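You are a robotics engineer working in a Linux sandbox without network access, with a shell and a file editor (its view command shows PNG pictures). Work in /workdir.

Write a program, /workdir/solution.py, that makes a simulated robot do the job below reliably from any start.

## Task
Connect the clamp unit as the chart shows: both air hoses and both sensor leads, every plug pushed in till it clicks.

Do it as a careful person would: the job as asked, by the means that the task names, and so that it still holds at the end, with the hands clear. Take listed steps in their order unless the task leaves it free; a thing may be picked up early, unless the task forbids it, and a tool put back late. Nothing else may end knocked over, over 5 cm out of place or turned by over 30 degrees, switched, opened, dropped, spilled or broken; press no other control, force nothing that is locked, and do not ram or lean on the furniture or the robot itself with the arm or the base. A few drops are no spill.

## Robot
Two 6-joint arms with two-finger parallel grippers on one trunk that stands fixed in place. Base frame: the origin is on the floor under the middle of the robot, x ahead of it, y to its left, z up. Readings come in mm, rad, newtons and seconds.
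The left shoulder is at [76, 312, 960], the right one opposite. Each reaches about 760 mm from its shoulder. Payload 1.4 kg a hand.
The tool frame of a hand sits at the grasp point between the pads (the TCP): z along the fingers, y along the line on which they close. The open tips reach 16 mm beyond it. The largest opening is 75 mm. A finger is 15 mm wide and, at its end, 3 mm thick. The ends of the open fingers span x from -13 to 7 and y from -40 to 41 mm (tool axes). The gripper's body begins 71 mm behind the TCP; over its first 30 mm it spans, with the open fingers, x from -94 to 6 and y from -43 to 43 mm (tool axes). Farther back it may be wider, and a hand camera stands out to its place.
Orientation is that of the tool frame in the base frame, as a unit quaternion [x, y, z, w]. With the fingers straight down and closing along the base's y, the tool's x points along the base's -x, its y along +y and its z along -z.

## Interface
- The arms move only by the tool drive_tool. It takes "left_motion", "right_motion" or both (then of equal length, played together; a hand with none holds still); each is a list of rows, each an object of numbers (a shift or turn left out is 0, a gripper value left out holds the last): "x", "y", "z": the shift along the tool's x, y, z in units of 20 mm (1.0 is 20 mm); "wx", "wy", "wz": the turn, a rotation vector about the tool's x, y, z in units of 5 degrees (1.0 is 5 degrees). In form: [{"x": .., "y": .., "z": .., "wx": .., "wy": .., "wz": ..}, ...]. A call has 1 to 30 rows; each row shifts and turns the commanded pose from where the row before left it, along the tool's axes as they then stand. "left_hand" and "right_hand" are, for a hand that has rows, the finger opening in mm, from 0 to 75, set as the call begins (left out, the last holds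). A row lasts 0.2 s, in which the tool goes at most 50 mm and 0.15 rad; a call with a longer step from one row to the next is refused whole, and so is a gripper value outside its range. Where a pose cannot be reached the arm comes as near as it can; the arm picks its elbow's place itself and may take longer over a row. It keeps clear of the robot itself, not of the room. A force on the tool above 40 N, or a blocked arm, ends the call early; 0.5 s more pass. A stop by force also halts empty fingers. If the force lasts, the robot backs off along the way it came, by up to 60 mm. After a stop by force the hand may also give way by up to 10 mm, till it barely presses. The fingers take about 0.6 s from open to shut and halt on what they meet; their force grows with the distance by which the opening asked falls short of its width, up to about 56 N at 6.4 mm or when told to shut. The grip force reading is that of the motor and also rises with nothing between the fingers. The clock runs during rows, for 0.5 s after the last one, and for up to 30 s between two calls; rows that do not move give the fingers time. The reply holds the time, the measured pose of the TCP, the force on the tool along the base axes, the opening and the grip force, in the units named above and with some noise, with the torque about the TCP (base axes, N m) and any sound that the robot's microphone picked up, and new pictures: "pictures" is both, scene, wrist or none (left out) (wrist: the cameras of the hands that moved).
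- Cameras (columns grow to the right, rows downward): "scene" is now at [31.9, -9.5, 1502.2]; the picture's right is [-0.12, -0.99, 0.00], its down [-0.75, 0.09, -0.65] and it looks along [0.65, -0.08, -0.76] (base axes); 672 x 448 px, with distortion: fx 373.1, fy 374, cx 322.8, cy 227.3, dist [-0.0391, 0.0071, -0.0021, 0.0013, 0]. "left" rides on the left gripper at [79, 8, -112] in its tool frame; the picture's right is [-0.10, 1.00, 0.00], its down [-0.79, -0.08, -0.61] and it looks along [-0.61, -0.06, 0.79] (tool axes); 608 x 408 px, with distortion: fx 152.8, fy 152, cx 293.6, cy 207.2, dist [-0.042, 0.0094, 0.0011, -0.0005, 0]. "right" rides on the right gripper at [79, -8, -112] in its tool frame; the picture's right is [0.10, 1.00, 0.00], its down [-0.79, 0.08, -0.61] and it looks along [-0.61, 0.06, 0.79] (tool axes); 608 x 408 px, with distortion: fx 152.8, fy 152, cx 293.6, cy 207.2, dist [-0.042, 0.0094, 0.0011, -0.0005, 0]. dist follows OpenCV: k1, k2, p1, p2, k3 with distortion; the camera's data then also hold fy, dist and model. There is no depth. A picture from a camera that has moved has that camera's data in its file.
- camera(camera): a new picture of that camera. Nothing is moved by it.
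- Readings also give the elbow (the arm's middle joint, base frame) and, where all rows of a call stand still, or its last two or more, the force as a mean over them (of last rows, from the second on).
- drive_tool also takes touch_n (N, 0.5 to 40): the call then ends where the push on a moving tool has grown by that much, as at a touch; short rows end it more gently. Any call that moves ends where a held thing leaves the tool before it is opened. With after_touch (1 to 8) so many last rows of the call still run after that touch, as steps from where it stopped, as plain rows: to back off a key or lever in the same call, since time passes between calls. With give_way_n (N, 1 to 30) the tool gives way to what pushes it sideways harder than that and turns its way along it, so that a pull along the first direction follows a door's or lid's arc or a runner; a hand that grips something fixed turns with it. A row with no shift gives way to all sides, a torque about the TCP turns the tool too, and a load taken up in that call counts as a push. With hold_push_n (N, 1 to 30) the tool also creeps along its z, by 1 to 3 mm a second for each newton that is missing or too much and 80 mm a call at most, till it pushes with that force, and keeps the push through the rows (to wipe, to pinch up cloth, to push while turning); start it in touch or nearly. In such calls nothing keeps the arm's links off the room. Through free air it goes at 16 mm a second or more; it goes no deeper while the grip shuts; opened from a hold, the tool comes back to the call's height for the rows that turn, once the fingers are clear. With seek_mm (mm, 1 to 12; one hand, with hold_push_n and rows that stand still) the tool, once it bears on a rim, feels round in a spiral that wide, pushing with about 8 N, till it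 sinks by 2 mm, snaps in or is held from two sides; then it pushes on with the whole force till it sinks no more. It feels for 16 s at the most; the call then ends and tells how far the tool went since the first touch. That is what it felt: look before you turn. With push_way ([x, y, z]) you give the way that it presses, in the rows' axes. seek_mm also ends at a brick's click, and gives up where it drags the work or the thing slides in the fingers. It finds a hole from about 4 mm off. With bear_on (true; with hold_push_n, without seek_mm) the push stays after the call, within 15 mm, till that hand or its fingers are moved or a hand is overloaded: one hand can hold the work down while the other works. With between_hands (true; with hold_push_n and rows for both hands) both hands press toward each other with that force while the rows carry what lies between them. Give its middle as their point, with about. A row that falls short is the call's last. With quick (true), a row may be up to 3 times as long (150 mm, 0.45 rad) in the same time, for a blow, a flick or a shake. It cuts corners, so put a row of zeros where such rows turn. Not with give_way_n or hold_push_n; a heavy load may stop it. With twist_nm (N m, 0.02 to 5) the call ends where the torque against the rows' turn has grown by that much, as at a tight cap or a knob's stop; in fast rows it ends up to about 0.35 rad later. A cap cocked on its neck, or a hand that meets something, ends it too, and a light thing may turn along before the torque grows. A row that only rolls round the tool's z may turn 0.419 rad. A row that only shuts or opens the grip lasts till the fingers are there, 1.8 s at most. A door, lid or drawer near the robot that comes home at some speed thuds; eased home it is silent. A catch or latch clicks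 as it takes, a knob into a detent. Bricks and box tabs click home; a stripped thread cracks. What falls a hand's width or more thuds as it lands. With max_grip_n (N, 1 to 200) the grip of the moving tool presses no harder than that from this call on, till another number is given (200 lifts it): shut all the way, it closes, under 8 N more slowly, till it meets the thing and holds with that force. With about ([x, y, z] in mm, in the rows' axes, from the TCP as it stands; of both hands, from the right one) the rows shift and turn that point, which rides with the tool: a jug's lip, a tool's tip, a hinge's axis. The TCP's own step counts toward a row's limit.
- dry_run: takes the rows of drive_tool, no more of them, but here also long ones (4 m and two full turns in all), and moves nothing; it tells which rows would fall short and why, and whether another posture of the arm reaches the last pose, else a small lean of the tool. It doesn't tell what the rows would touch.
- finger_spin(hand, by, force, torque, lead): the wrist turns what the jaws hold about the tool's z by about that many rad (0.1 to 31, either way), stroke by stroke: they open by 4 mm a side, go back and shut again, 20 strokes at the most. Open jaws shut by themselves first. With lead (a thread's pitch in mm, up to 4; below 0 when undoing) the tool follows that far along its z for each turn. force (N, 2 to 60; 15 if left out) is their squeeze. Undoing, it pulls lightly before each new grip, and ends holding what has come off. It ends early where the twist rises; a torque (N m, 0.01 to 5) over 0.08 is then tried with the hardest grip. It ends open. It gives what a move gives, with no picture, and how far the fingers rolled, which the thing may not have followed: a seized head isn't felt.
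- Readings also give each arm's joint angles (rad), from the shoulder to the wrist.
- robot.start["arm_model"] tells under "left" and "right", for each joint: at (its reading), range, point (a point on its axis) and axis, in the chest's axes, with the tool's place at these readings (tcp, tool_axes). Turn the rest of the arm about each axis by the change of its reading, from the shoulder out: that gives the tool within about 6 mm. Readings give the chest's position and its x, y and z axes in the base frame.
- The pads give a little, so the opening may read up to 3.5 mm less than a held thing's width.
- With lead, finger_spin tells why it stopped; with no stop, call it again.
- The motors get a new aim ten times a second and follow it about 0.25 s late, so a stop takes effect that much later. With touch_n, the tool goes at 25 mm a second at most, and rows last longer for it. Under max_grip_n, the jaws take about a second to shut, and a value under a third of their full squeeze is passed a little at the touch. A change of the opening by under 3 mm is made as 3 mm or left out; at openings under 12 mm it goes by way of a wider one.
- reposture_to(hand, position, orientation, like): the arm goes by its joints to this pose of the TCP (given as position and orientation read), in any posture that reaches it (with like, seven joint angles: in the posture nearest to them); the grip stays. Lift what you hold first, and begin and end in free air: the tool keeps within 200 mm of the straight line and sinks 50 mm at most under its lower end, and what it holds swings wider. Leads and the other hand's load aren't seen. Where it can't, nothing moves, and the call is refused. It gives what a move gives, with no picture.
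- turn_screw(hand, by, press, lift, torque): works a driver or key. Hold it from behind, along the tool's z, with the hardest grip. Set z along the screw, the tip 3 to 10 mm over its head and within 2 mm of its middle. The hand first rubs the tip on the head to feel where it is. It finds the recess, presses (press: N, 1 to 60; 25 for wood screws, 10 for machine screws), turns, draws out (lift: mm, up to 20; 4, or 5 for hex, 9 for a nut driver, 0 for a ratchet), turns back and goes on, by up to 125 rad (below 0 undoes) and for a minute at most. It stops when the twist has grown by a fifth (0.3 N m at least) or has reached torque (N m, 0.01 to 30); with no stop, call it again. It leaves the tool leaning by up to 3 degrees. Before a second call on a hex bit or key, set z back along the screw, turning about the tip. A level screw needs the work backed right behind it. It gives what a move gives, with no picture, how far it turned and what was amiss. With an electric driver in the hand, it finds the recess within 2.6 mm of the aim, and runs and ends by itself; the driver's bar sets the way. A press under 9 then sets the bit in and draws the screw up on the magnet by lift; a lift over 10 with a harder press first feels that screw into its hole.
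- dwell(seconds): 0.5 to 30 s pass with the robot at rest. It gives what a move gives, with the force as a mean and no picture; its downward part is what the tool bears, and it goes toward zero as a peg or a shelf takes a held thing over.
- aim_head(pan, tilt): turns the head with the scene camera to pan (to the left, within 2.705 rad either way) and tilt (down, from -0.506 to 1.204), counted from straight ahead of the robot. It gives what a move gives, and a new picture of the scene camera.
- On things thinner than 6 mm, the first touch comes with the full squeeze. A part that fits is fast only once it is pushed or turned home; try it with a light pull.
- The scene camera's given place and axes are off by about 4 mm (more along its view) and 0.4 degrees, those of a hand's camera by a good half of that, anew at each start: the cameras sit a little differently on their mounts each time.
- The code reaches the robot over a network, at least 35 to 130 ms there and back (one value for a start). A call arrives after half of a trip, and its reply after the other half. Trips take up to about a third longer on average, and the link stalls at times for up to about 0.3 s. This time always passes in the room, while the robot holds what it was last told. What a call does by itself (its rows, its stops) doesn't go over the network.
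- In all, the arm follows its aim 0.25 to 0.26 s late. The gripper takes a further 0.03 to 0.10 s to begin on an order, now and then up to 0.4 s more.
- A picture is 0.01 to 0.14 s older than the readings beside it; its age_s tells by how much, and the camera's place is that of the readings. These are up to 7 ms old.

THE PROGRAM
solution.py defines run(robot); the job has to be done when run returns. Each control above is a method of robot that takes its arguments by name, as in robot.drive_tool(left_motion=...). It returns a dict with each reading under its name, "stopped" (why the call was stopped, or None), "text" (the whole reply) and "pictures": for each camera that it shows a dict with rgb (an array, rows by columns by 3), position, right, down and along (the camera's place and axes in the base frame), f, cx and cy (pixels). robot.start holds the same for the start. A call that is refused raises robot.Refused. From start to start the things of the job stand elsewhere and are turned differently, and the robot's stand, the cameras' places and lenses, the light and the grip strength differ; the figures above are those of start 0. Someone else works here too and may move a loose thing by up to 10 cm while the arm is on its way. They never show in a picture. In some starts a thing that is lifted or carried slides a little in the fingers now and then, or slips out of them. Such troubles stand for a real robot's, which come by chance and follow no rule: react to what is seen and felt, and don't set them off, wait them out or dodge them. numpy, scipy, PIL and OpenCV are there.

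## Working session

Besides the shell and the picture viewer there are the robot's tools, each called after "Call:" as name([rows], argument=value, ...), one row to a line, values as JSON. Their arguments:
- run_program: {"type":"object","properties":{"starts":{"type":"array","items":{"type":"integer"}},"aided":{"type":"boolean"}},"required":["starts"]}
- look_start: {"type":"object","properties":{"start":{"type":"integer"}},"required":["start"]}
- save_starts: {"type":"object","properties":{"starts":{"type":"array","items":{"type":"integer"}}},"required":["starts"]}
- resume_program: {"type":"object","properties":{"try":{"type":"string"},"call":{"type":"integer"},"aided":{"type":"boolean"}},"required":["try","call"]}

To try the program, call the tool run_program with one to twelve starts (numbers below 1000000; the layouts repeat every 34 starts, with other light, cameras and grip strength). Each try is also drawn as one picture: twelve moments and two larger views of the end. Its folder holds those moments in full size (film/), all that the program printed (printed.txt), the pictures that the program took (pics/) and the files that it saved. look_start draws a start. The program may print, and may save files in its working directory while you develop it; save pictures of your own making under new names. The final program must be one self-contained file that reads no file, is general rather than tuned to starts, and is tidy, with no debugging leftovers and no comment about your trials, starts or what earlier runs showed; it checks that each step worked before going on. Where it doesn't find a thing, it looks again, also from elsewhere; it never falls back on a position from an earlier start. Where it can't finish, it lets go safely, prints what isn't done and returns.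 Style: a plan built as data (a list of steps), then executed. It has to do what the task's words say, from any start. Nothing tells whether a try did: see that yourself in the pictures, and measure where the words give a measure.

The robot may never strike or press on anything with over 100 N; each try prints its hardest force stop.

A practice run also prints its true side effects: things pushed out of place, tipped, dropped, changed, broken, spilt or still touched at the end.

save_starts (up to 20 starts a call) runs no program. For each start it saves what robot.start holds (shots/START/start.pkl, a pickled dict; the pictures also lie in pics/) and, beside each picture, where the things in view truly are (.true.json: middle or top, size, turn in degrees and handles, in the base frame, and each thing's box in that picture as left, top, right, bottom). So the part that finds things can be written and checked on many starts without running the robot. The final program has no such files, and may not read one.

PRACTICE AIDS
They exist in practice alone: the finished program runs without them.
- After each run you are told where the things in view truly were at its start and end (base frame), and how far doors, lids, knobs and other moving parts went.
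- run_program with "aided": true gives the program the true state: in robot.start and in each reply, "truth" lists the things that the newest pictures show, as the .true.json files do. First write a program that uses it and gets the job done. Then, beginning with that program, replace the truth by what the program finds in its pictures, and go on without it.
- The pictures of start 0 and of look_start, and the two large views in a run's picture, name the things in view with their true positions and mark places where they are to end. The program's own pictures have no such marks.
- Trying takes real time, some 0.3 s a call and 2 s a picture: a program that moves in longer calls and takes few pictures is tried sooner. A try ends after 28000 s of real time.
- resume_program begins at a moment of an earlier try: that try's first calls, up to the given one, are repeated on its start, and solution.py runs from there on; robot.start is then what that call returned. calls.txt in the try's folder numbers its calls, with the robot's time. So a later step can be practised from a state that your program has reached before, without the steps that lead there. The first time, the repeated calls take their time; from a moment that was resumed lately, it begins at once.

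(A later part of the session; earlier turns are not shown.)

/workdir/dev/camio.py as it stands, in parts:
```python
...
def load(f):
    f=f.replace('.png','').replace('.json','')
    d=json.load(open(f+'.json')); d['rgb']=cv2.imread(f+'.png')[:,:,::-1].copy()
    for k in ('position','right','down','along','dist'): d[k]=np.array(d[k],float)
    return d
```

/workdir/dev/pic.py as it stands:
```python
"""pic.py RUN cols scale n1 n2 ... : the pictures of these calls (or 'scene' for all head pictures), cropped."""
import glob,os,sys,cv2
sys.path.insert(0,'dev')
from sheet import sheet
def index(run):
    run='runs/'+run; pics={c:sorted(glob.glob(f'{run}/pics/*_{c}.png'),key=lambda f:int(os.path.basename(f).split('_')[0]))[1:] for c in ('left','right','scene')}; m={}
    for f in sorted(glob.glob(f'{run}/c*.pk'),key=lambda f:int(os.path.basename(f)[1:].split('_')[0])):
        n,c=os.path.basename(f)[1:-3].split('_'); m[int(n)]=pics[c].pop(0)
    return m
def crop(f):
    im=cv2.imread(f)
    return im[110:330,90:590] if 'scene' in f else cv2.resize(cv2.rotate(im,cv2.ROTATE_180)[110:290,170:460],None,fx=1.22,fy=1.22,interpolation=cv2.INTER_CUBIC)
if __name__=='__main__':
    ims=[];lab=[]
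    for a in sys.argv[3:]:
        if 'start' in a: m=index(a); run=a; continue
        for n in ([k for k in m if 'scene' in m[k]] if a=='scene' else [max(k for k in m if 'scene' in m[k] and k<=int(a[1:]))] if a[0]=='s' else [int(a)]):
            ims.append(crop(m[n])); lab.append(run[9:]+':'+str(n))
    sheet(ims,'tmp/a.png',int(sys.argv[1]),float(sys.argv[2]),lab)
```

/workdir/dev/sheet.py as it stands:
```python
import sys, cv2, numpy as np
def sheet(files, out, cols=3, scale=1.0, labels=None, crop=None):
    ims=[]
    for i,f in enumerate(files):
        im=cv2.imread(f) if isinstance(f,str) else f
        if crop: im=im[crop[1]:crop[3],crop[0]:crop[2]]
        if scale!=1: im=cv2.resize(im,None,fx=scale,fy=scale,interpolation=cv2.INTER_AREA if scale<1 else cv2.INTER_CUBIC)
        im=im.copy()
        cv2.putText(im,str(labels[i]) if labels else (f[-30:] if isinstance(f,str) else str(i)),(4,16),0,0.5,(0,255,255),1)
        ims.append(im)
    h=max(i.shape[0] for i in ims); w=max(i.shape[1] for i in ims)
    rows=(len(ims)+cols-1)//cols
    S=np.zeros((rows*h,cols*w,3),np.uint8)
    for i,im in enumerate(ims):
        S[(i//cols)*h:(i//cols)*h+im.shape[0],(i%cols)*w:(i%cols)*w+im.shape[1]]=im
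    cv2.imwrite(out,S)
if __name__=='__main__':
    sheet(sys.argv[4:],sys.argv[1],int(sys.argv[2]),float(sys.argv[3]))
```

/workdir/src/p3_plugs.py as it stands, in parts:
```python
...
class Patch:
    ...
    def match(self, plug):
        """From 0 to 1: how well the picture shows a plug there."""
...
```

```bash
cd /workdir; cat > dev/lg.py <<'E'
import sys,re,pickle
run=sys.argv[1]; pat=sys.argv[2] if len(sys.argv)>2 and sys.argv[2] else '^(?! (feel|push|down|true held|held))'
lo,hi=(int(sys.argv[3]),int(sys.argv[4])) if len(sys.argv)>4 else (0,1e9); n=0
for l in open(f'runs/{run}/dbg.txt'):
    l=re.sub(r' +',' ',l.replace('array','').replace('((','(').rstrip()); l=re.sub(r"'stops so far[^']*',? ?",'',l); l=re.sub(r'\["stopped in row.*as was asked.*','[touch]',l); l=re.sub(r' lag \[[^]]*\]','',l); l=re.sub(r' t [\d.]+ at',' at',l).replace(' []','').replace('[ ','[').replace(' ,',',').replace(' ]',']')
    if re.match(r'\d+ ',l): n=int(l.split()[0])
    if not re.search(pat,l) or not lo<=n<=hi: continue
    print(l[:180])
E
python3 dev/lg.py 020_start68 . 143 143;  python3 dev/lg.py 020_start68 '^(?! (feel|push|down|true held|held|between)|\d+ (shut|touch))' 301 500; python3 dev/pic.py 2 1.25 020_start68 s282 s295 s312 s350 s400 s481
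```

```text
143 front 0.68 tip [-12.45 2.65 -1.02] at [-51.88 -228.98 58.86] F [0.0, -0.4, 0.2] w 12.7 56.2
 true held [-0. -5. 0.] -91.0 91
 feel [-13.49 0.93 -2.02] [-0.74 0.09 0.17]
 feel [-10.45 -0.29 -0.57] [-0.5 -0. 0.31]
 feel [-10.19 -0.01 0.01] [-1.77 -0.21 0.34]
 feel [-4.76 1.2 0.97] [-1.88 -0.79 0.28]
 feel [-2.81 0.71 1.35] [-2.24 -0.59 0.07]
 feel [-1.67 -2. 0.56] [-2.06 -0.19 0.04]
 feel [-0.82 -0.69 0.06] [-1.76 -0.48 0.3]
 feel [-0.39 -0.53 -1.] [-2.79 -0.5 -0.04]
 feel [0.06 -0.24 -0.89] [-0.95 -0.46 -0.21]
 feel [1.84 0.53 -0.71] [-2.14 -0.28 -0.07]
 feel [1.88 0.43 -0.81] [-2.43 -0.43 0.78]
 feel [2.16 0.5 -0.97] [-3.7 -0.68 1.24]
 push 6 [3.44 -0.1 -0.35] [-3.44 0.16 4.48] [-0.1 0. 0.1]
 push 8 [8.36 -0.15 0.74] [-8.13 -0.19 2.41] [-0. 1. 0.4]
 push 10 [8.91 -0.57 0.9] [-14.02 -0.78 3.99] [0. 0.5 0.3]
 push 12 [9.35 -0.74 1.34] [-14.13 -0.35 -0.01] [0.2 0.3 0.2]
 push 15 [9.43 -0.75 1.25] [-15.38 -0.44 0.61] [0.4 -0.1 -0.1]
 push 18 [10.36 -0.94 1.13] [-13.97 0.58 4.63] [0.1 0.1 -0.1]
TROUBLE 162 the right arm: stopped in row 8 (right hand): the force on the tool passed its limit at 41 N (the readings are from after the stop); the commanded pose is now the measu
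 down -18.7 [0.5 1.1 1.5]
 down 0.1 [0.4 0.2 2.1]
 found yellow lead [([-53.9, -236.5, 7.2, -0.3, -35.7]), 0.95), ([-86.6, -18.2, 7.2, -0.1, 28.]), 0.78), ([-155.2, -127.2, 7.1, -0., -88.2]), 0.77)]
 truth [([-16., -14., 50.]), -90.0, 90), ([-52., -243., 7.]), -126.0, 90)]
plan yellow lead X2 right [-53.9 -236.5 7.2 -0.3 -35.7] 28.0 0.0 [0.]
 found green lead [([34.7, -470.1, 7.2, 0., 20.7]), 0.96), ([-2.3, -429.7, 7.2, 0.4, 74.4]), 0.96), ([-25.9, -492.4, 7.2, -0.1, -154.2]), 0.76)]
 truth [([-2., -429., 7.]), 167.0, 90), ([38., -472., 8.]), 111.0, 87)]
plan green lead PART right [-2.3 -429.7 7.2 0.4 74.4] 28.0 0.0 [25. 25. 25. 0.]
310 hover 0.56 at [-11.25 -435.46 82.6] F [1.2, -0.2, 0.6] w 34.7 0.0
 found green lead [([-4.9, -430.8, 7.3, -0.3, 76.1]), 0.97)]
325 front 0.62 tip [-11.51 0.56 0.14] at [-49.12 -104.53 59.27] F [-2.3, -1.0, 0.1] w 12.7 56.2
 eased [15.43 -0.11 0.48] [0.76 0.42 -2.8] True
 found green lead [([-126.1, -175.3, 7.2, 0.4, -100.]), 0.95), ([-103., -102.3, 7.2, -0.9, 177.9]), 0.83), ([-86.7, -102.9, 7.2, 0.3, -14.2]), 0.7)]
 truth [([-15., -109., 50.]), 89.0, 91), ([-130., -183., 10.]), -10.0, 79)]
plan green lead None right [-126.1 -175.3 7.2 0.4 -100.] 14.0 0.0 [inf 28.33]
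turn round to [-120. -175.3 7.2 -0. 114.3]
347 hover 0.54 at [-135.52 -175.12 82.84] F [0.6, -0.6, 1.1] w 34.7 0.0
 found green lead [([-128.1, -173.1, 7.6, 4.2, -97.4]), 0.96)]
 found green lead [([-128.3, -191.3, 7.2, 0.6, -148.5]), 0.94), ([-79.4, -106.1, 7.2, -0.2, 91.8]), 0.82), ([-88.3, -117.1, 7.2, 0., -169.]), 0.73)]
 truth [([-15., -109., 50.]), 90.0, 91), ([-133., -197., 10.]), -58.0, 78)]
plan green lead None right [-128.3 -191.3 7.2 0.6 -148.5] 14.0 0.0 [inf 37.06]
turn round to [-120. -171.3 7.2 -0. 114.9]
359 hover 0.78 at [-137.27 -192.2 84.38] F [1.1, -0.6, 1.4] w 35.0 0.0
 found green lead [([-127.8, -188., 7.5, 3.8, -145.4]), 0.96)]
resync [5.4 -1.8 3.2 -0.1 0.5 0.5]
 found green lead [([-133.1, -184.1, 7.2, 0.8, -158.2]), 0.94), ([-78.5, -112.8, 7.2, -0.2, -64.1]), 0.81), ([-103.5, -77.2, 7.2, -0.4, 134.6]), 0.8)]
 truth [([-15., -109., 50.]), 90.0, 91), ([-138., -190., 10.]), -68.0, 79)]
plan green lead None right [-133.1 -184.1 7.2 0.8 -158.2] 14.0 0.0 [inf 45.91]
turn round to [-120. -184.1 7.2 -0. 113.]
372 hover 0.66 at [-145.16 -182.78 81.33] F [-1.2, 0.7, 0.2] w 35.0 0.1
 found green lead [([-132.2, -181.7, 7.5, 3.7, -155.8]), 0.96)]
 found green lead [([-137.6, -176.1, 7.2, 0.7, -167.1]), 0.94), ([-77.9, -112.2, 7.2, -0.1, -68.4]), 0.81), ([-87., -159.6, 7.2, -0.1, 25.2]), 0.75)]
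 truth [([-15., -109., 50.]), 90.0, 91), ([-142., -181., 10.]), -76.0, 79)]
plan green lead None right [-137.6 -176.1 7.2 0.7 -167.1] 14.0 0.0 [inf 54.86]
turn round to [-120. -176.1 7.2 -0. 114.2]
384 hover 0.72 at [-152.21 -176.36 83.92] F [0.4, -0.2, 0.8] w 35.0 0.0
 found green lead [([-136.9, -173.4, 7.5, 3.4, -164.1]), 0.96)]
seat OPEN 0.81
seat 2 0.88
seat SWITCH 1.0
seat X2 1.0
seat 4 1.0
seat SHUT 1.0
seat PART 1.0
 found green lead [([-136.6, -177.4, 7.2, 0.8, -166.4]), 0.94), ([-77.9, -111.1, 7.2, -0.2, -64.9]), 0.82), ([-104.9, -74., 7.1, -0.7, 137.9]), 0.79)]
 truth [([-15., -109., 50.]), 90.0, 91), ([-141., -183., 10.]), -75.0, 79)]
plan green lead None right [-136.6 -177.4 7.2 0.8 -166.4] 14.0 0.0 [inf 63.86]
turn round to [-120. -177.4 7.2 -0. 114.]
397 hover 0.72 at [-151.07 -176.96 82.81] F [0.2, -0.9, 0.6] w 35.0 0.1
 found green lead [([-135.7, -175., 7.5, 3.5, -162.9]), 0.96)]
resync [-0.7 -1.9 6. 0.2 1.4 0.1]
 found green lead [([-141.9, -167.2, 7.2, 0.8, -172.7]), 0.94), ([-76.4, -108.8, 7.2, -0.2, -68.5]), 0.83), ([-101.9, -69.7, 7.2, -0.4, 135.4]), 0.82)]
 truth [([-15., -109., 50.]), 90.0, 91), ([-147., -172., 10.]), -82.0, 81)]
plan green lead None right [-141.9 -167.2 7.2 0.8 -172.7] 14.0 0.0 [inf 72.85]
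turn round to [-120. -167.2 7.2 -0. 115.4]
409 hover 0.70 at [-150.23 -167.34 79.88] F [-0.8, 0.4, 0.3] w 35.0 0.0
 found green lead [([-141.3, -165.4, 7.5, 3.4, -170.4]), 0.96)]
 found green lead [([-136.1, -180.1, 7.2, 0.8, -164.4]), 0.94), ([-79., -111.8, 7.2, -0.2, -62.6]), 0.84), ([-102.9, -77.7, 7.2, -0.4, 133.6]), 0.82)]
 truth [([-15., -109., 50.]), 90.0, 91), ([-141., -185., 10.]), -74.0, 79)]
plan green lead None right [-136.1 -180.1 7.2 0.8 -164.4] 14.0 0.0 [inf 81.88]
turn round to [-120. -180.1 7.2 -0. 113.6]
420 hover 0.72 at [-146.07 -178.72 83.08] F [-0.6, -0.3, 1.3] w 35.0 0.1
 found green lead [([-135.2, -177.9, 7.5, 3.6, -161.1]), 0.96), ([-87.7, -159.5, 6.6, -0.3, 24.8]), 0.74)]
 found green lead [([-129.9, -173., 7.2, 0.8, -163.7]), 0.95), ([-74.9, -110.7, 7.2, -0.2, -63.6]), 0.82), ([-101.9, -74.1, 7.2, -0.6, 137.6]), 0.8)]
 truth [([-15., -109., 50.]), 90.0, 91), ([-135., -178., 10.]), -74.0, 79)]
plan green lead None right [-129.9 -173. 7.2 0.8 -163.7] 14.0 0.0 [inf 90.81]
turn round to [-120. -173. 7.2 -0. 114.6]
433 hover 0.69 at [-139.83 -170.74 82.76] F [-0.2, -0.8, 2.2] w 34.7 0.0
 found green lead [([-128.7, -170.9, 7.5, 3.3, -160.4]), 0.96)]
 found green lead [([-136.9, -173.7, 7.2, 0.8, -171.]), 0.94), ([-104.3, -74.4, 7.2, -0.6, 137.]), 0.82), ([-77.9, -114.3, 7.2, -0.1, -69.4]), 0.81)]
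 truth [([-15., -109., 50.]), 90.0, 91), ([-142., -179., 10.]), -80.0, 79)]
plan green lead None right [-136.9 -173.7 7.2 0.8 -171.] 14.0 0.0 [inf 99.82]
turn round to [-120. -173.7 7.2 -0. 114.5]
446 hover 0.68 at [-149.35 -171.98 82.63] F [0.3, 0.4, 0.3] w 35.0 0.1
 found green lead [([-136.2, -171.8, 7.5, 3.5, -168.3]), 0.96)]
 found green lead [([-127.5, -176.6, 7.2, 0.7, -161.4]), 0.95), ([-112.4, -115.7, 7.1, -0.8, -177.6]), 0.76), ([-84.9, -116.9, 7.2, -0.2, -170.1]), 0.72)]
 truth [([-15., -109., 50.]), 90.0, 91), ([-133., -182., 10.]), -73.0, 78)]
plan green lead None right [-127.5 -176.6 7.2 0.7 -161.4] 14.0 0.0 [inf 108.81]
turn round to [-120. -176.6 7.2 -0. 114.1]
459 hover 0.70 at [-138.54 -176.64 84.72] F [-0.6, -0.4, 0.4] w 34.7 0.0
 found green lead [([-126.7, -173.7, 7.4, 2.9, -158.5]), 0.96)]
 found green lead [([-138.4, -174.1, 7.2, 0.7, -172.1]), 0.94), ([-78.2, -112.8, 7.2, -0.1, -64.3]), 0.82), ([-104.2, -76.2, 7.1, -0.6, 135.8]), 0.81)]
 truth [([-15., -109., 50.]), 90.0, 91), ([-144., -179., 10.]), -82.0, 79)]
plan green lead None right [-138.4 -174.1 7.2 0.7 -172.1] 14.0 0.0 [inf 117.82]
turn round to [-120. -174.1 7.2 -0. 114.5]
471 hover 0.70 at [-148.69 -173.55 83.59] F [-0.5, 0.0, 1.6] w 35.3 0.1
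 found green lead [([-137.6, -171.7, 7.5, 3.4, -169.9]), 0.96)]
seat OPEN 0.82
seat 2 0.9
seat SWITCH 1.0
seat X2 1.0
seat 4 1.0
seat SHUT 1.0
seat PART 1.0
```

View /workdir/tmp/a.png

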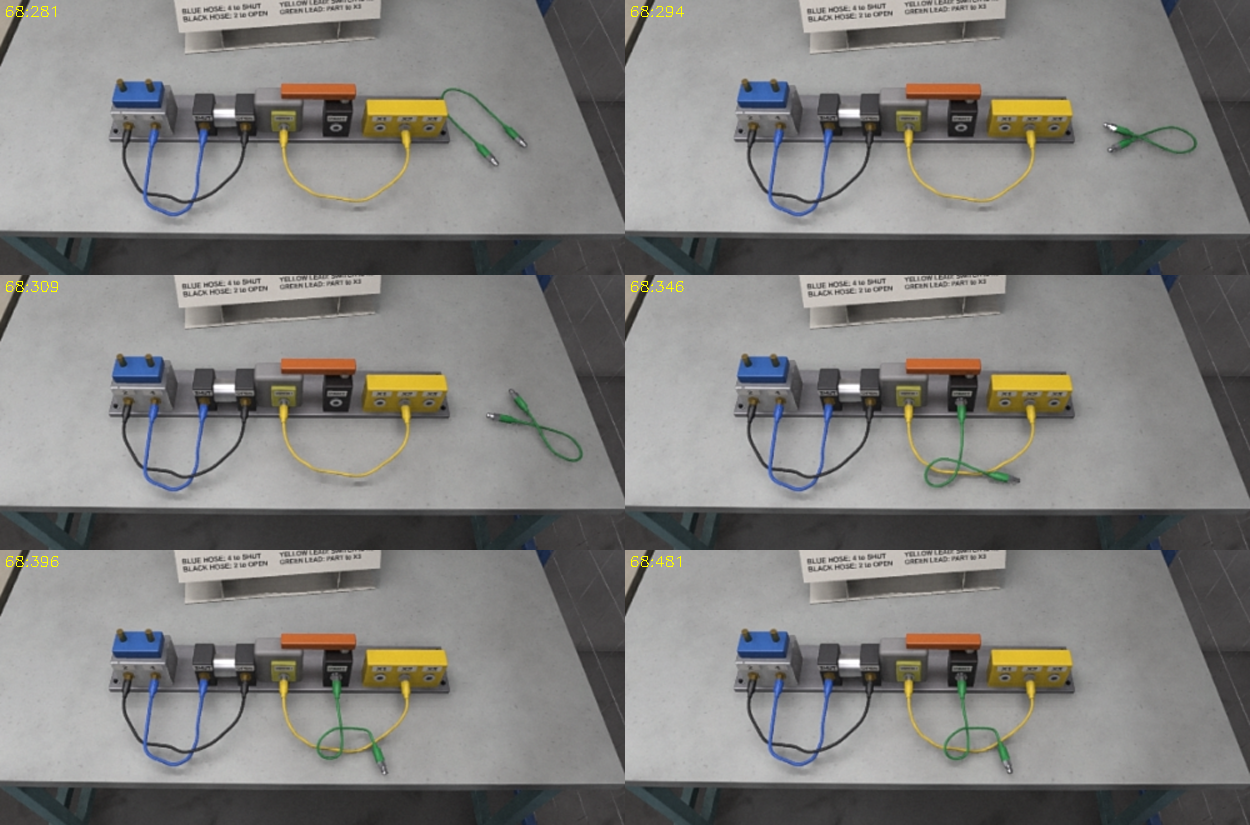

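```bash
cd /workdir; python3 - <<'E'
import pickle,numpy as np
L=pickle.load(open('runs/020_start68/log.pkl','rb'))
for i in range(156,164):
    n,k,r=L[i]; rows=k.get('right_motion',[])
    print(i+1,len(rows),np.round(np.sum([[x.get(a,0) for a in 'xyz'] for x in rows],0)*20,1),r['right_position'],r['right_contact_force'],r.get('right_mean force'),r['right_joint angles'])
E
for s in 71 72 73 74 76 78 80 95 97 101; do echo == $s; grep -A3 -E "^   found green" runs/020_start$s/dbg.txt | grep -E "truth|plan|turn round" | sed 's/array//g; s/  */ /g' | cut -c1-130; done
```

```text
157 8 [-28.1   6.    5.4] [482.2, -207.6, 805.3] [-8.5, 0.3, 2.5] [-8.13, -0.16, 2.41] [0.236, 0.504, 0.0, 1.984, 0.11, 1.693, 0.271]
158 6 [-13.1   2.1   2.9] [484.0, -208.1, 805.8] [-14.9, 0.1, 4.1] [-14.02, -0.73, 3.99] [0.232, 0.511, 0.0, 1.969, 0.124, 1.691, 0.267]
159 4 [-1.7 -1.4 -0.9] [484.5, -208.3, 806.4] [-14.0, 1.4, -0.1] [-14.13, -0.3, -0.01] [0.232, 0.511, 0.0, 1.962, 0.134, 1.689, 0.264]
160 4 [-3.3 -0.4  1.1] [484.9, -208.5, 806.6] [-14.4, -0.1, -0.1] [-15.38, -0.38, 0.61] [0.23, 0.517, 0.0, 1.951, 0.148, 1.688, 0.258]
161 5 [-11.1   1.2   4.1] [485.5, -208.7, 806.3] [-13.3, 1.2, 5.2] [-13.97, 0.63, 4.63] [0.229, 0.517, 0.0, 1.953, 0.141, 1.686, 0.26]
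162 10 [-35.4   9.8  15.7] [486.9, -208.0, 803.5] [-1.8, 1.0, 5.4] None [0.23, 0.538, 0.0, 1.925, 0.168, 1.688, 0.258]
163 4 [ 34.9  -1.7 -19.8] [454.2, -206.8, 802.2] [1.2, 0.3, -0.9] None [0.255, 0.435, 0.0, 2.108, 0.063, 1.696, 0.274]
164 3 [11.2 -0.6 19.4] [450.0, -207.3, 781.8] [-2.1, -0.1, 0.6] None [0.255, 0.485, 0.0, 2.135, 0.0, 1.696, 0.276]
== 71
 truth [(([ 6., -399., 7.]), -96.0, 90), (([ -2., -475., 7.]), -96.0, 90)]
plan green lead None right [ 0.9 -475.7 7.2 0.5 174.9] 14.0 0.0 [ inf inf inf inf 10.28 12.29]
turn round to [ 0. -435.7 7.2 -0. 74.1]
 truth [(([ -4., -415., 7.]), -159.0, 90), (([ -26., -425., 7.]), 178.0, 90)]
plan green lead PART right [ -25.6 -429.1 7.2 0.4 83.6] 28.0 0.0 [29.71 29.71 25.41 0.41]
 truth [(([-104., -261., 7.]), 38.0, 90), (([ -14., -105., 50.]), 90.0, 91)]
plan green lead X3 right [-106. -257. 7.2 -0.1 -52.4] 28.0 0.0 [0.]
== 72
 truth [(([ 93., -405., 7.]), -79.0, 90), (([ 108., -479., 7.]), -79.0, 90)]
plan green lead None right [ 102.8 -471.4 7.2 0.4 -168.7] 21.0 0.0 [ inf inf inf inf 12.55 11.77]
turn round to [ 20. -431.4 7.2 -0. 59.1]
 truth [(([ 69., -420., 7.]), 169.0, 90), (([ 28., -428., 7.]), 149.0, 90)]
plan green lead PART right [ 18. -427.4 7.2 0.1 56.4] 28.0 0.0 [25. 25. 25. 0.]
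 truth [(([ -97., -262., 7.]), 38.0, 90), (([ -5., -109., 50.]), 90.0, 91)]
plan green lead X3 right [-107.5 -254.8 7.2 -0.1 -52.4] 28.0 0.0 [0.]
== 73
 truth [(([ 62., -366., 7.]), -84.0, 90), (([ 70., -442., 7.]), -84.0, 90)]
plan green lead None right [ 78.9 -443.3 7.2 0.7 -171.8] 21.0 0.0 [ inf inf inf inf 13.01 11.48]
turn round to [ 20. -443.3 7.2 -0. 52.3]
 truth [(([ 48., -422., 7.]), 170.0, 90), (([ 22., -429., 7.]), 144.0, 90)]
plan green lead PART right [ 23.5 -435.6 7.6 0.3 53.6] 28.0 0.0 [27.87 27.87 25. 0. ]
 truth [(([-108., -261., 7.]), 37.0, 90), (([ -19., -103., 50.]), 90.0, 90)]
plan green lead X3 right [-105.9 -259.2 7.2 -0.3 -52.5] 28.0 0.0 [0.]
== 74
 truth [(([ 18., -379., 7.]), -78.0, 90), (([ 33., -453., 7.]), -78.0, 90)]
plan green lead None right [ 33.2 -444.8 7.2 0.4 -167.2] 28.0 0.0 [ inf inf inf inf 12.65 12.97]
turn round to [ -60. -444.8 7.2 -0. 45.4]
 truth [(([ -17., -439., 7.]), 161.0, 90), (([ -52., -442., 7.]), 137.0, 90)]
plan green lead PART right [ -58. -439. 7.2 -0. 44.3] 28.0 0.0 [26.73 26.73 25. 0. ]
 truth [(([-101., -267., 7.]), 37.0, 90), (([ -9., -112., 50.]), 90.0, 90)]
plan green lead X3 right [-107.4 -257. 7.2 -0.2 -52. ] 28.0 0.0 [0.]
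== 76
 truth [(([ 1., -414., 7.]), -71.0, 90), (([ 25., -486., 7.]), -72.0, 90)]
plan green lead None right [ 10.7 -415.5 7.2 0.4 -160.4] 14.0 0.0 [ inf inf inf inf 12.85 12.47]
turn round to [ 0. -435.5 7.2 -0. 56.7]
 truth [(([ -1., -433., 7.]), 162.0, 90), (([-155., -450., 7.]), -158.0, 90)]
plan green lead None right [-148.5 -456.7 7.2 0.8 111.7] 14.0 0.0 [27.12 27.12 inf inf 20.16 19.07]
turn round to [-100. -436.7 7.2 -0. 48.8]
 truth [(([ -27., -451., 7.]), 147.0, 90), (([-102., -428., 7.]), 149.0, 90)]
plan green lead PART right [ -98.3 -435.7 7.2 0.6 53.1] 28.0 0.0 [25. 25. 25. 0.]
 truth [(([-114., -255., 7.]), 36.0, 90), (([ -20., -102., 50.]), 90.0, 90)]
plan green lead X3 right [-111.3 -255.1 7.2 -0.2 -53.3] 28.0 0.0 [0.]
== 78
 truth [(([ -25., -384., 7.]), -87.0, 90), (([ -21., -460., 7.]), -87.0, 90)]
plan green lead None right [ -15.3 -456.3 7.2 0.6 -174.6] 14.0 0.0 [ inf inf inf inf 12.58 10.16]
turn round to [ -20. -436.3 7.2 -0. 75.5]
 truth [(([ -19., -417., 7.]), -161.0, 90), (([ -41., -432., 7.]), 175.0, 90)]
plan green lead PART right [ -38.1 -432.3 7.2 0.3 82.1] 28.0 0.0 [28.19 28.19 25. 0. ]
 truth [(([-106., -270., 7.]), 36.0, 90), (([ -16., -109., 50.]), 90.0, 91)]
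plan green lead X3 right [-106.3 -262.8 7.2 -0.1 -53.3] 28.0 0.0 [0.]
== 80
 truth [(([ 80., -399., 7.]), -55.0, 90), (([ 124., -462., 7.]), -55.0, 90)]
plan green lead None right [ 85.8 -396.6 7.2 0.3 -142.9] 28.0 -9.0 [ inf inf inf inf inf 19.94]
turn round to [ -20. -456.6 7.2 -0. 51.2]
 truth [(([ -61., -472., 7.]), -81.0, 90), (([-186., -502., -204.]), -145.0, 7)]
plan green lead PART right [ -63.6 -474.7 7.2 -0. 8.2] 28.0 0.0 [30. 0.]
 truth [(([ -15., -104., 50.]), -90.0, 90), (([-174., -104., -163.]), -158.0, 5)]
 truth [(([ -15., -104., 50.]), -90.0, 90), (([-174., -104., -163.]), -158.0, 5)]
== 95
 truth [(([ -52., -380., 7.]), -58.0, 90), (([ -11., -444., 7.]), -58.0, 90)]
plan green lead PART right [ -6.4 -431.8 7.2 -0.2 -152.1] 28.0 18.0 [ inf inf 28.6 3.6]
 truth [(([-138., -246., 7.]), 28.0, 90), (([ -15., -113., 50.]), 90.0, 90)]
plan green lead X3 right [-137.8 -235.5 7.2 -0.1 -62. ] 28.0 0.0 [0.]
== 97
 truth [(([ 74., -402., 7.]), -61.0, 90), (([ 111., -468., 7.]), -61.0, 90)]
plan green lead None right [ 80.6 -401.1 7.2 0.3 -149.8] 28.0 0.0 [ inf inf inf inf 16.45 14.65]
turn round to [ 0. -461.1 7.2 -0. 67.3]
 truth [(([ 0., -452., 7.]), 179.0, 90), (([-157., -541., 7.]), -128.0, 90)]
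plan green lead None right [-153. -544.3 7.2 1. 143.6] 14.0 0.0 [27.85 27.85 inf inf 20.18 19.91]
turn round to [-100. -444.3 7.2 -0. 53.9]
 truth [(([ -24., -462., 7.]), 145.0, 90), (([-107., -437., 7.]), 149.0, 90)]
plan green lead PART right [-106.9 -442.4 7.2 0.4 56.3] 28.0 0.0 [25. 0. 25. 25.]
 truth [(([-123., -259., 7.]), 31.0, 90), (([ -17., -104., 50.]), 90.0, 90)]
plan green lead X3 right [-121.5 -256.8 7.2 -0.2 -59.2] 28.0 0.0 [0.]
== 101
 truth [(([ 76., -404., 7.]), -102.0, 90), (([ 59., -478., 7.]), -102.0, 90)]
plan green lead None right [ 67.9 -473.7 7.2 0.5 169.4] 21.0 0.0 [ inf inf inf inf 11.35 13.37]
turn round to [ 0. -453.7 7.2 -0. 89.9]
 truth [(([ 58., -421., 7.]), -172.0, 90), (([ -4., -450., 7.]), -178.0, 90)]
plan green lead PART right [ 1.3 -448.7 7.2 0.5 89.2] 28.0 0.0 [29.75 29.75 25. 0. ]
 truth [(([-105., -266., 7.]), 38.0, 90), (([ -16., -110., 50.]), 90.0, 91)]
plan green lead X3 right [-105.2 -257.3 7.2 -0.2 -51.6] 28.0 0.0 [0.]
```

```bash
cd /workdir; python3 dev/lg.py 020_start96 '' 225 250 | tail -22; python3 dev/lg.py 020_start80 '' 130 175 | grep -v truth; python3 dev/lg.py 020_start74 '' 10 25; python3 dev/lg.py 020_start101 'feel|push|front|held' 60 110 | head -30
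```

```text
 found green lead [([72., -381.3, 7.2, 0.2, -156.6]), 0.94), ([99.8, -451.8, 7.2, 0.3, -158.2]), 0.94)]
 truth [([57., -381., 7.]), -69.0, 90), ([85., -452., 7.]), -69.0, 90)]
plan green lead None right [99.8 -451.8 7.2 0.3 -158.2] 42.0 0.0 [inf inf inf inf 17.44 16.14]
turn round to [-100. -431.8 7.2 -0. 59.7]
237 hover 0.48 at [92.9 -448.02 75.86] F [3.0, -1.6, -0.4] w 34.6 0.1
 found green lead [([101.1, -448.2, 7.3, 0.8, -155.8]), 0.95), ([154.9, -428.3, 6.3, 0.9, 19.2]), 0.72)]
241 touch 0.36 sunk -2.8 at [99.12 -448.6 18.27] F [-3.0, 1.3, 1.0] w 34.6 0.1 [touch]
 between [102.1 -447.7 7.2 -0. -153.7] 0.0 miss [-1.2 -1.2 0.1 -0.6 1. 2.]
TROUBLE 241 the plug of the green lead is not between the fingers
 found green lead [([99.8, -451.9, 7.2, 0.3, -157.3]), 0.94), ([72.1, -380.7, 7.2, 0.3, -158.]), 0.94)]
 truth [([57., -381., 7.]), -69.0, 90), ([85., -452., 7.]), -69.0, 90)]
plan green lead None right [99.8 -451.9 7.2 0.3 -157.3] 42.0 0.0 [inf inf inf inf 16.36 17.59]
turn round to [-100. -431.9 7.2 -0. 59.7]
244 hover 0.36 at [92.36 -448.21 76.06] F [-0.9, 0.3, -0.3] w 34.6 0.1
 found green lead [([102., -447.7, 7.2, 0.6, -155.3]), 0.95)]
248 touch 0.38 sunk -3.2 at [102.6 -450.23 18.66] F [3.9, -2.4, 0.9] w 34.6 0.1 [touch]
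 between [103.3 -447.4 7.2 -0. -152.] 0.0 miss [-3.5 0.7 0.1 -0.1 1.3 2.9]
TROUBLE 248 the plug of the green lead is not between the fingers
 found green lead [([72.3, -381.2, 7.2, 0.3, -155.6]), 0.94), ([99.5, -452., 7.2, 0.3, -158.6]), 0.94)]
 truth [([57., -381., 7.]), -69.0, 90), ([85., -452., 7.]), -69.0, 90)]
plan green lead None right [99.5 -452. 7.2 0.3 -158.6] 42.0 0.0 [inf inf inf inf 17.6 16.02]
turn round to [-100. -432. 7.2 -0. 59.7]
149 hover 0.53 at [73.48 363.21 86.69] F [1.6, -0.2, 1.6] w 34.7 0.0
 found blue hose [([75.6, 367.7, 7.1, 2.2, -178.1]), 0.96)]
152 touch 0.39 sunk 0.2 at [75.31 368.78 16.7] F [2.1, -1.0, 3.5] w 34.7 0.1 [touch]
 between [74.3 369.9 7.1 -0.1 -177.8] 0.93 miss [-0.7 1.1 -0.1 -0.1 0.2 0.1]
153 shut at [75.51 370.07 16.3] F [0.6, 1.1, 3.2] w 12.9 50.7
 found blue hose [([-34.7, 434., 7.2, 0.9, -85.1]), 0.94), ([45., 444.6, 7.2, 0.7, -82.4]), 0.94)]
plan blue hose 4 left [45. 444.6 7.2 0.7 -82.4] 28.0 0.0 [25. 25. 0.44 25.44]
161 hover 0.67 at [44.68 453.19 85.19] F [-0.4, -0.3, 0.4] w 34.7 0.0
 found blue hose [([45.2, 448.4, 7.8, -0.4, -82.8]), 0.96)]
164 touch 0.00 sunk -0.8 at [44.97 454.79 17.49] F [2.0, 1.7, 3.4] w 34.7 0.0 [touch]
 between [44.1 449.2 7.1 0.5 -82.7] 0.95 miss [-1.8 1.8 -0.1 0.6 -0. -0.2]
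165 shut at [46.17 453.89 18.08] F [0.6, 0.3, 1.7] w 12.9 51.0
170 front 0.66 tip [-10.83 -0.69 0.77] at [-49.14 224.45 59.63] F [-1.8, 0.7, 1.0] w 12.5 51.0
 eased [13.91 -1.03 3.83] [0.75 -0.26 -7.6] True
resync [2.5 -1.1 -3.1 -0.1 -1.1 1.]
 found blue hose [([-41.4, 129.2, 7.2, -0.3, -17.6]), 0.94)]
plan blue hose SHUT left [-41.4 129.2 7.2 -0.3 -17.6] 28.0 0.0 [0.]
11 hover 0.64 at [-45.42 97.06 80.74] F [-0.8, -0.5, 0.6] w 34.9 0.0
 found black hose [([-40.3, 83.3, 6.9, -0.2, -87.3]), 0.95)]
15 touch 0.49 sunk -0.5 at [-42.11 90.21 16.71] F [-1.9, 1.1, 1.6] w 35.3 0.4 [touch]
 between [-40.7 83.3 7.3 -0.1 -87.8] 0.94 miss [-0.4 2.1 0.1 0.3 -0.1 -0.1]
16 shut at [-41.71 90.11 16.81] F [0.5, 0.4, 0.1] w 12.6 51.1
20 front 0.81 tip [-11.01 -1.29 3.74] at [-50.8 58.75 61.92] F [-1.1, 1.0, -1.0] w 12.6 51.0
21 front 0.81 tip [-8.15 -1.45 2.93] at [-47.95 59.48 60.9] F [1.6, -0.3, -0.3] w 12.6 50.8
22 front 0.81 tip [-9.59 2.74 -1.32] at [-49.04 62.8 57.33] F [-2.8, 1.6, 0.3] w 12.6 50.8
TROUBLE 22 the plug does not come before socket OPEN
 found black hose [([-48.8, 61.5, 7.2, -0.4, -48.5]), 0.93), ([-174.1, 396.6, 7.2, -0.9, 91.8]), 0.89)]
 truth [([-167., 395., 7.]), 2.0, 90), ([-40., 51., 7.]), 40.0, 90)]
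 held [-2.59 0. 12.98] [-0.81 -0. 0.59]
86 front 0.71 tip [-10.4 -0.74 0.28] at [-52.03 -9.6 58.23] F [-2.3, -2.7, 0.2] w 12.6 56.7
 true held [-2. -6. -1.] -88.0 91
 feel [-5.75 2.58 1.78] [-2.44 -2.29 0.23]
 feel [-5.1 1.58 0.99] [-1.95 -1.66 0.21]
 feel [-6.11 -0.94 -2.24] [-1.35 -0.78 0.09]
 feel [-3.55 -0.8 -0.08] [-1.33 -1.19 -0.17]
 feel [-0.21 1.84 2.19] [-2.53 -2.45 0.16]
 feel [0.52 0.29 1.29] [-1.31 -0.9 0.72]
 feel [2.49 -0.8 -0.36] [-2.96 -2.44 0.49]
 push 6 [3.66 -6.95 -3.82] [-0.32 1.77 -0.12] [0.9 -0.3 0.4]
 push 8 [3.94 -8.07 -3.78] [-9.84 0.08 1.37] [0.4 0.3 0.2]
 push 10 [3.95 -7.83 -3.39] [-10.7 -0.75 0.23] [0.3 0.1 0.2]
 push 12 [4.72 -8.44 -3.41] [-10.43 2. 1.96] [0.3 0.2 -0.]
103 front 0.71 tip [-11.22 1. 5.31] at [-51.78 -9.62 63.58] F [-1.0, -2.1, -0.5] w 12.6 56.9
 true held [-2. -5. -1.] -88.0 91
104 front 0.71 tip [-8.41 -0.93 3.71] at [-48.94 -11.38 61.92] F [-2.0, -3.1, 0.5] w 12.6 57.6
 true held [-2. -6. -0.] -89.0 91
 feel [-6.08 -0.05 4.2] [-2.08 -2.13 0.32]
 feel [-3.6 -0.36 2.91] [-2.46 -2.58 0.36]
 feel [-1.97 0.14 1.85] [-2.45 -2.2 0.17]
 feel [-0.43 -0.95 2.04] [-0.58 -0.32 0.2]
 feel [0.1 0.19 1.24] [-2.47 -2.07 0.12]
 feel [1.97 0.12 1.64] [-2.63 -2.29 -0.12]
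 feel [2.73 -0.22 0.66] [-2.73 -2.55 0.33]
 push 6 [4.6 -1.61 0.95] [-3.05 2.04 3.59] [-0. -0.1 0.2]
 push 8 [6.3 -0.7 2.58] [-9.03 -2.48 -4.15] [-0.3 0.4 0.3]
 push 10 [9.33 -1.93 2.08] [-4.81 2.78 -1.67] [-0.5 0.4 0.2]
 push 12 [10.48 -1.94 2.4] [-15.02 -3.6 -0.19] [-0.1 0.3 0.1]
 push 15 [11.82 -3.46 2.19] [-12.84 3.01 1.08] [0.1 0.4 0.]
```

```bash
cd /workdir; python3 dev/lg.py 020_start80 'plan|between|touch|TROUB|turn' 105 150; python3 dev/pic.py 3 1.2 020_start96 237 241 020_start80 $(python3 dev/lg.py 020_start80 'touch' 118 150 | cut -d' ' -f1 | head -1) 020_start97 $(python3 dev/lg.py 020_start97 'touch' 200 400 | cut -d' ' -f1 | head -3)
```

```text
120 touch 0.56 sunk -0.2 at [-89.93 -279.81 16.68] F [-1.5, 1.0, 4.1] w 34.3 0.0 [touch]
 between [-85.2 -287. 7.1 0.2 -63.] 0.96 miss [0.8 -0.5 0. 1.3 -0.1 -0.4]
plan blue hose None left [74.2 366.5 7.2 0.6 -178.4] 21.0 0.0 [inf inf inf inf 13.74 11.45]
turn round to [40. 446.5 7.2 -0. -82.6]
```

```bash
cd /workdir; python3 dev/lg.py 020_start80 'plan|between|touch|TROUB|turn' 170 230 | head -20; python3 dev/pic.py 3 1.2 020_start96 237 241 020_start80 $(python3 dev/lg.py 020_start80 '^\d+ (touch|hover)' 175 250 | cut -d' ' -f1 | head -4)
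```

```text
plan blue hose SHUT left [-41.4 129.2 7.2 -0.3 -17.6] 28.0 0.0 [0.]
196 touch 0.49 sunk -0.6 at [-49.2 128.74 17.34] F [-0.4, -0.9, 4.5] w 34.7 0.1 [touch]
 between [-42.7 129.3 7.1 1. -17.5] 0.73 miss [-0.7 2.8 -0.1 -0.1 0. -0.2]
TROUBLE 196 the plug of the blue hose is not between the fingers
plan blue hose SHUT left [-41.3 129.2 7.2 -0.2 -17.1] 28.0 0.0 [0.]
202 touch 0.50 sunk -0.7 at [-49.81 131.13 17.38] F [0.6, -0.3, 4.6] w 34.7 0.2 [touch]
 between [-43.1 130. 7.2 1. -17.6] 0.59 miss [-0.4 1.2 -0. -0. 0.6 -0.7]
TROUBLE 202 the plug of the blue hose is not between the fingers
plan blue hose SHUT left [-41.2 129.2 7.2 -0.2 -17.5] 28.0 0.0 [0.]
208 touch 0.48 sunk -0.7 at [-50.23 130.35 17.38] F [0.0, -0.3, 5.3] w 34.7 0.1 [touch]
 between [-42.3 130. 7.1 0.9 -17.3] 0.74 miss [0.8 1.9 -0.1 -0.1 -0. -0.1]
TROUBLE 208 the plug of the blue hose is not between the fingers
plan blue hose SHUT left [-41.4 129.2 7.2 -0.2 -17.4] 28.0 0.0 [0.]
214 touch 0.49 sunk -0.6 at [-49.66 130.3 17.28] F [-1.4, 0.9, 3.9] w 34.7 0.0 [touch]
 between [-43.1 129.4 7.2 0.9 -17.2] 0.67 miss [-0.6 1.4 -0. 0.1 0.1 -0.1]
TROUBLE 214 the plug of the blue hose is not between the fingers
plan blue hose SHUT left [-41.3 129.2 7.2 -0.2 -17.3] 28.0 0.0 [0.]
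221 touch 0.47 sunk -0.8 at [-49.84 129.35 17.5] F [-2.1, 0.4, 1.2] w 34.7 0.1 [touch]
 between [-42.4 129.9 7.1 0.9 -17.4] 0.76 miss [0.3 2.8 -0. 0.2 0.4 -0.2]
plan green lead None right [85.8 -396.6 7.2 0.3 -142.9] 28.0 -9.0 [inf inf inf inf inf 19.94]
```

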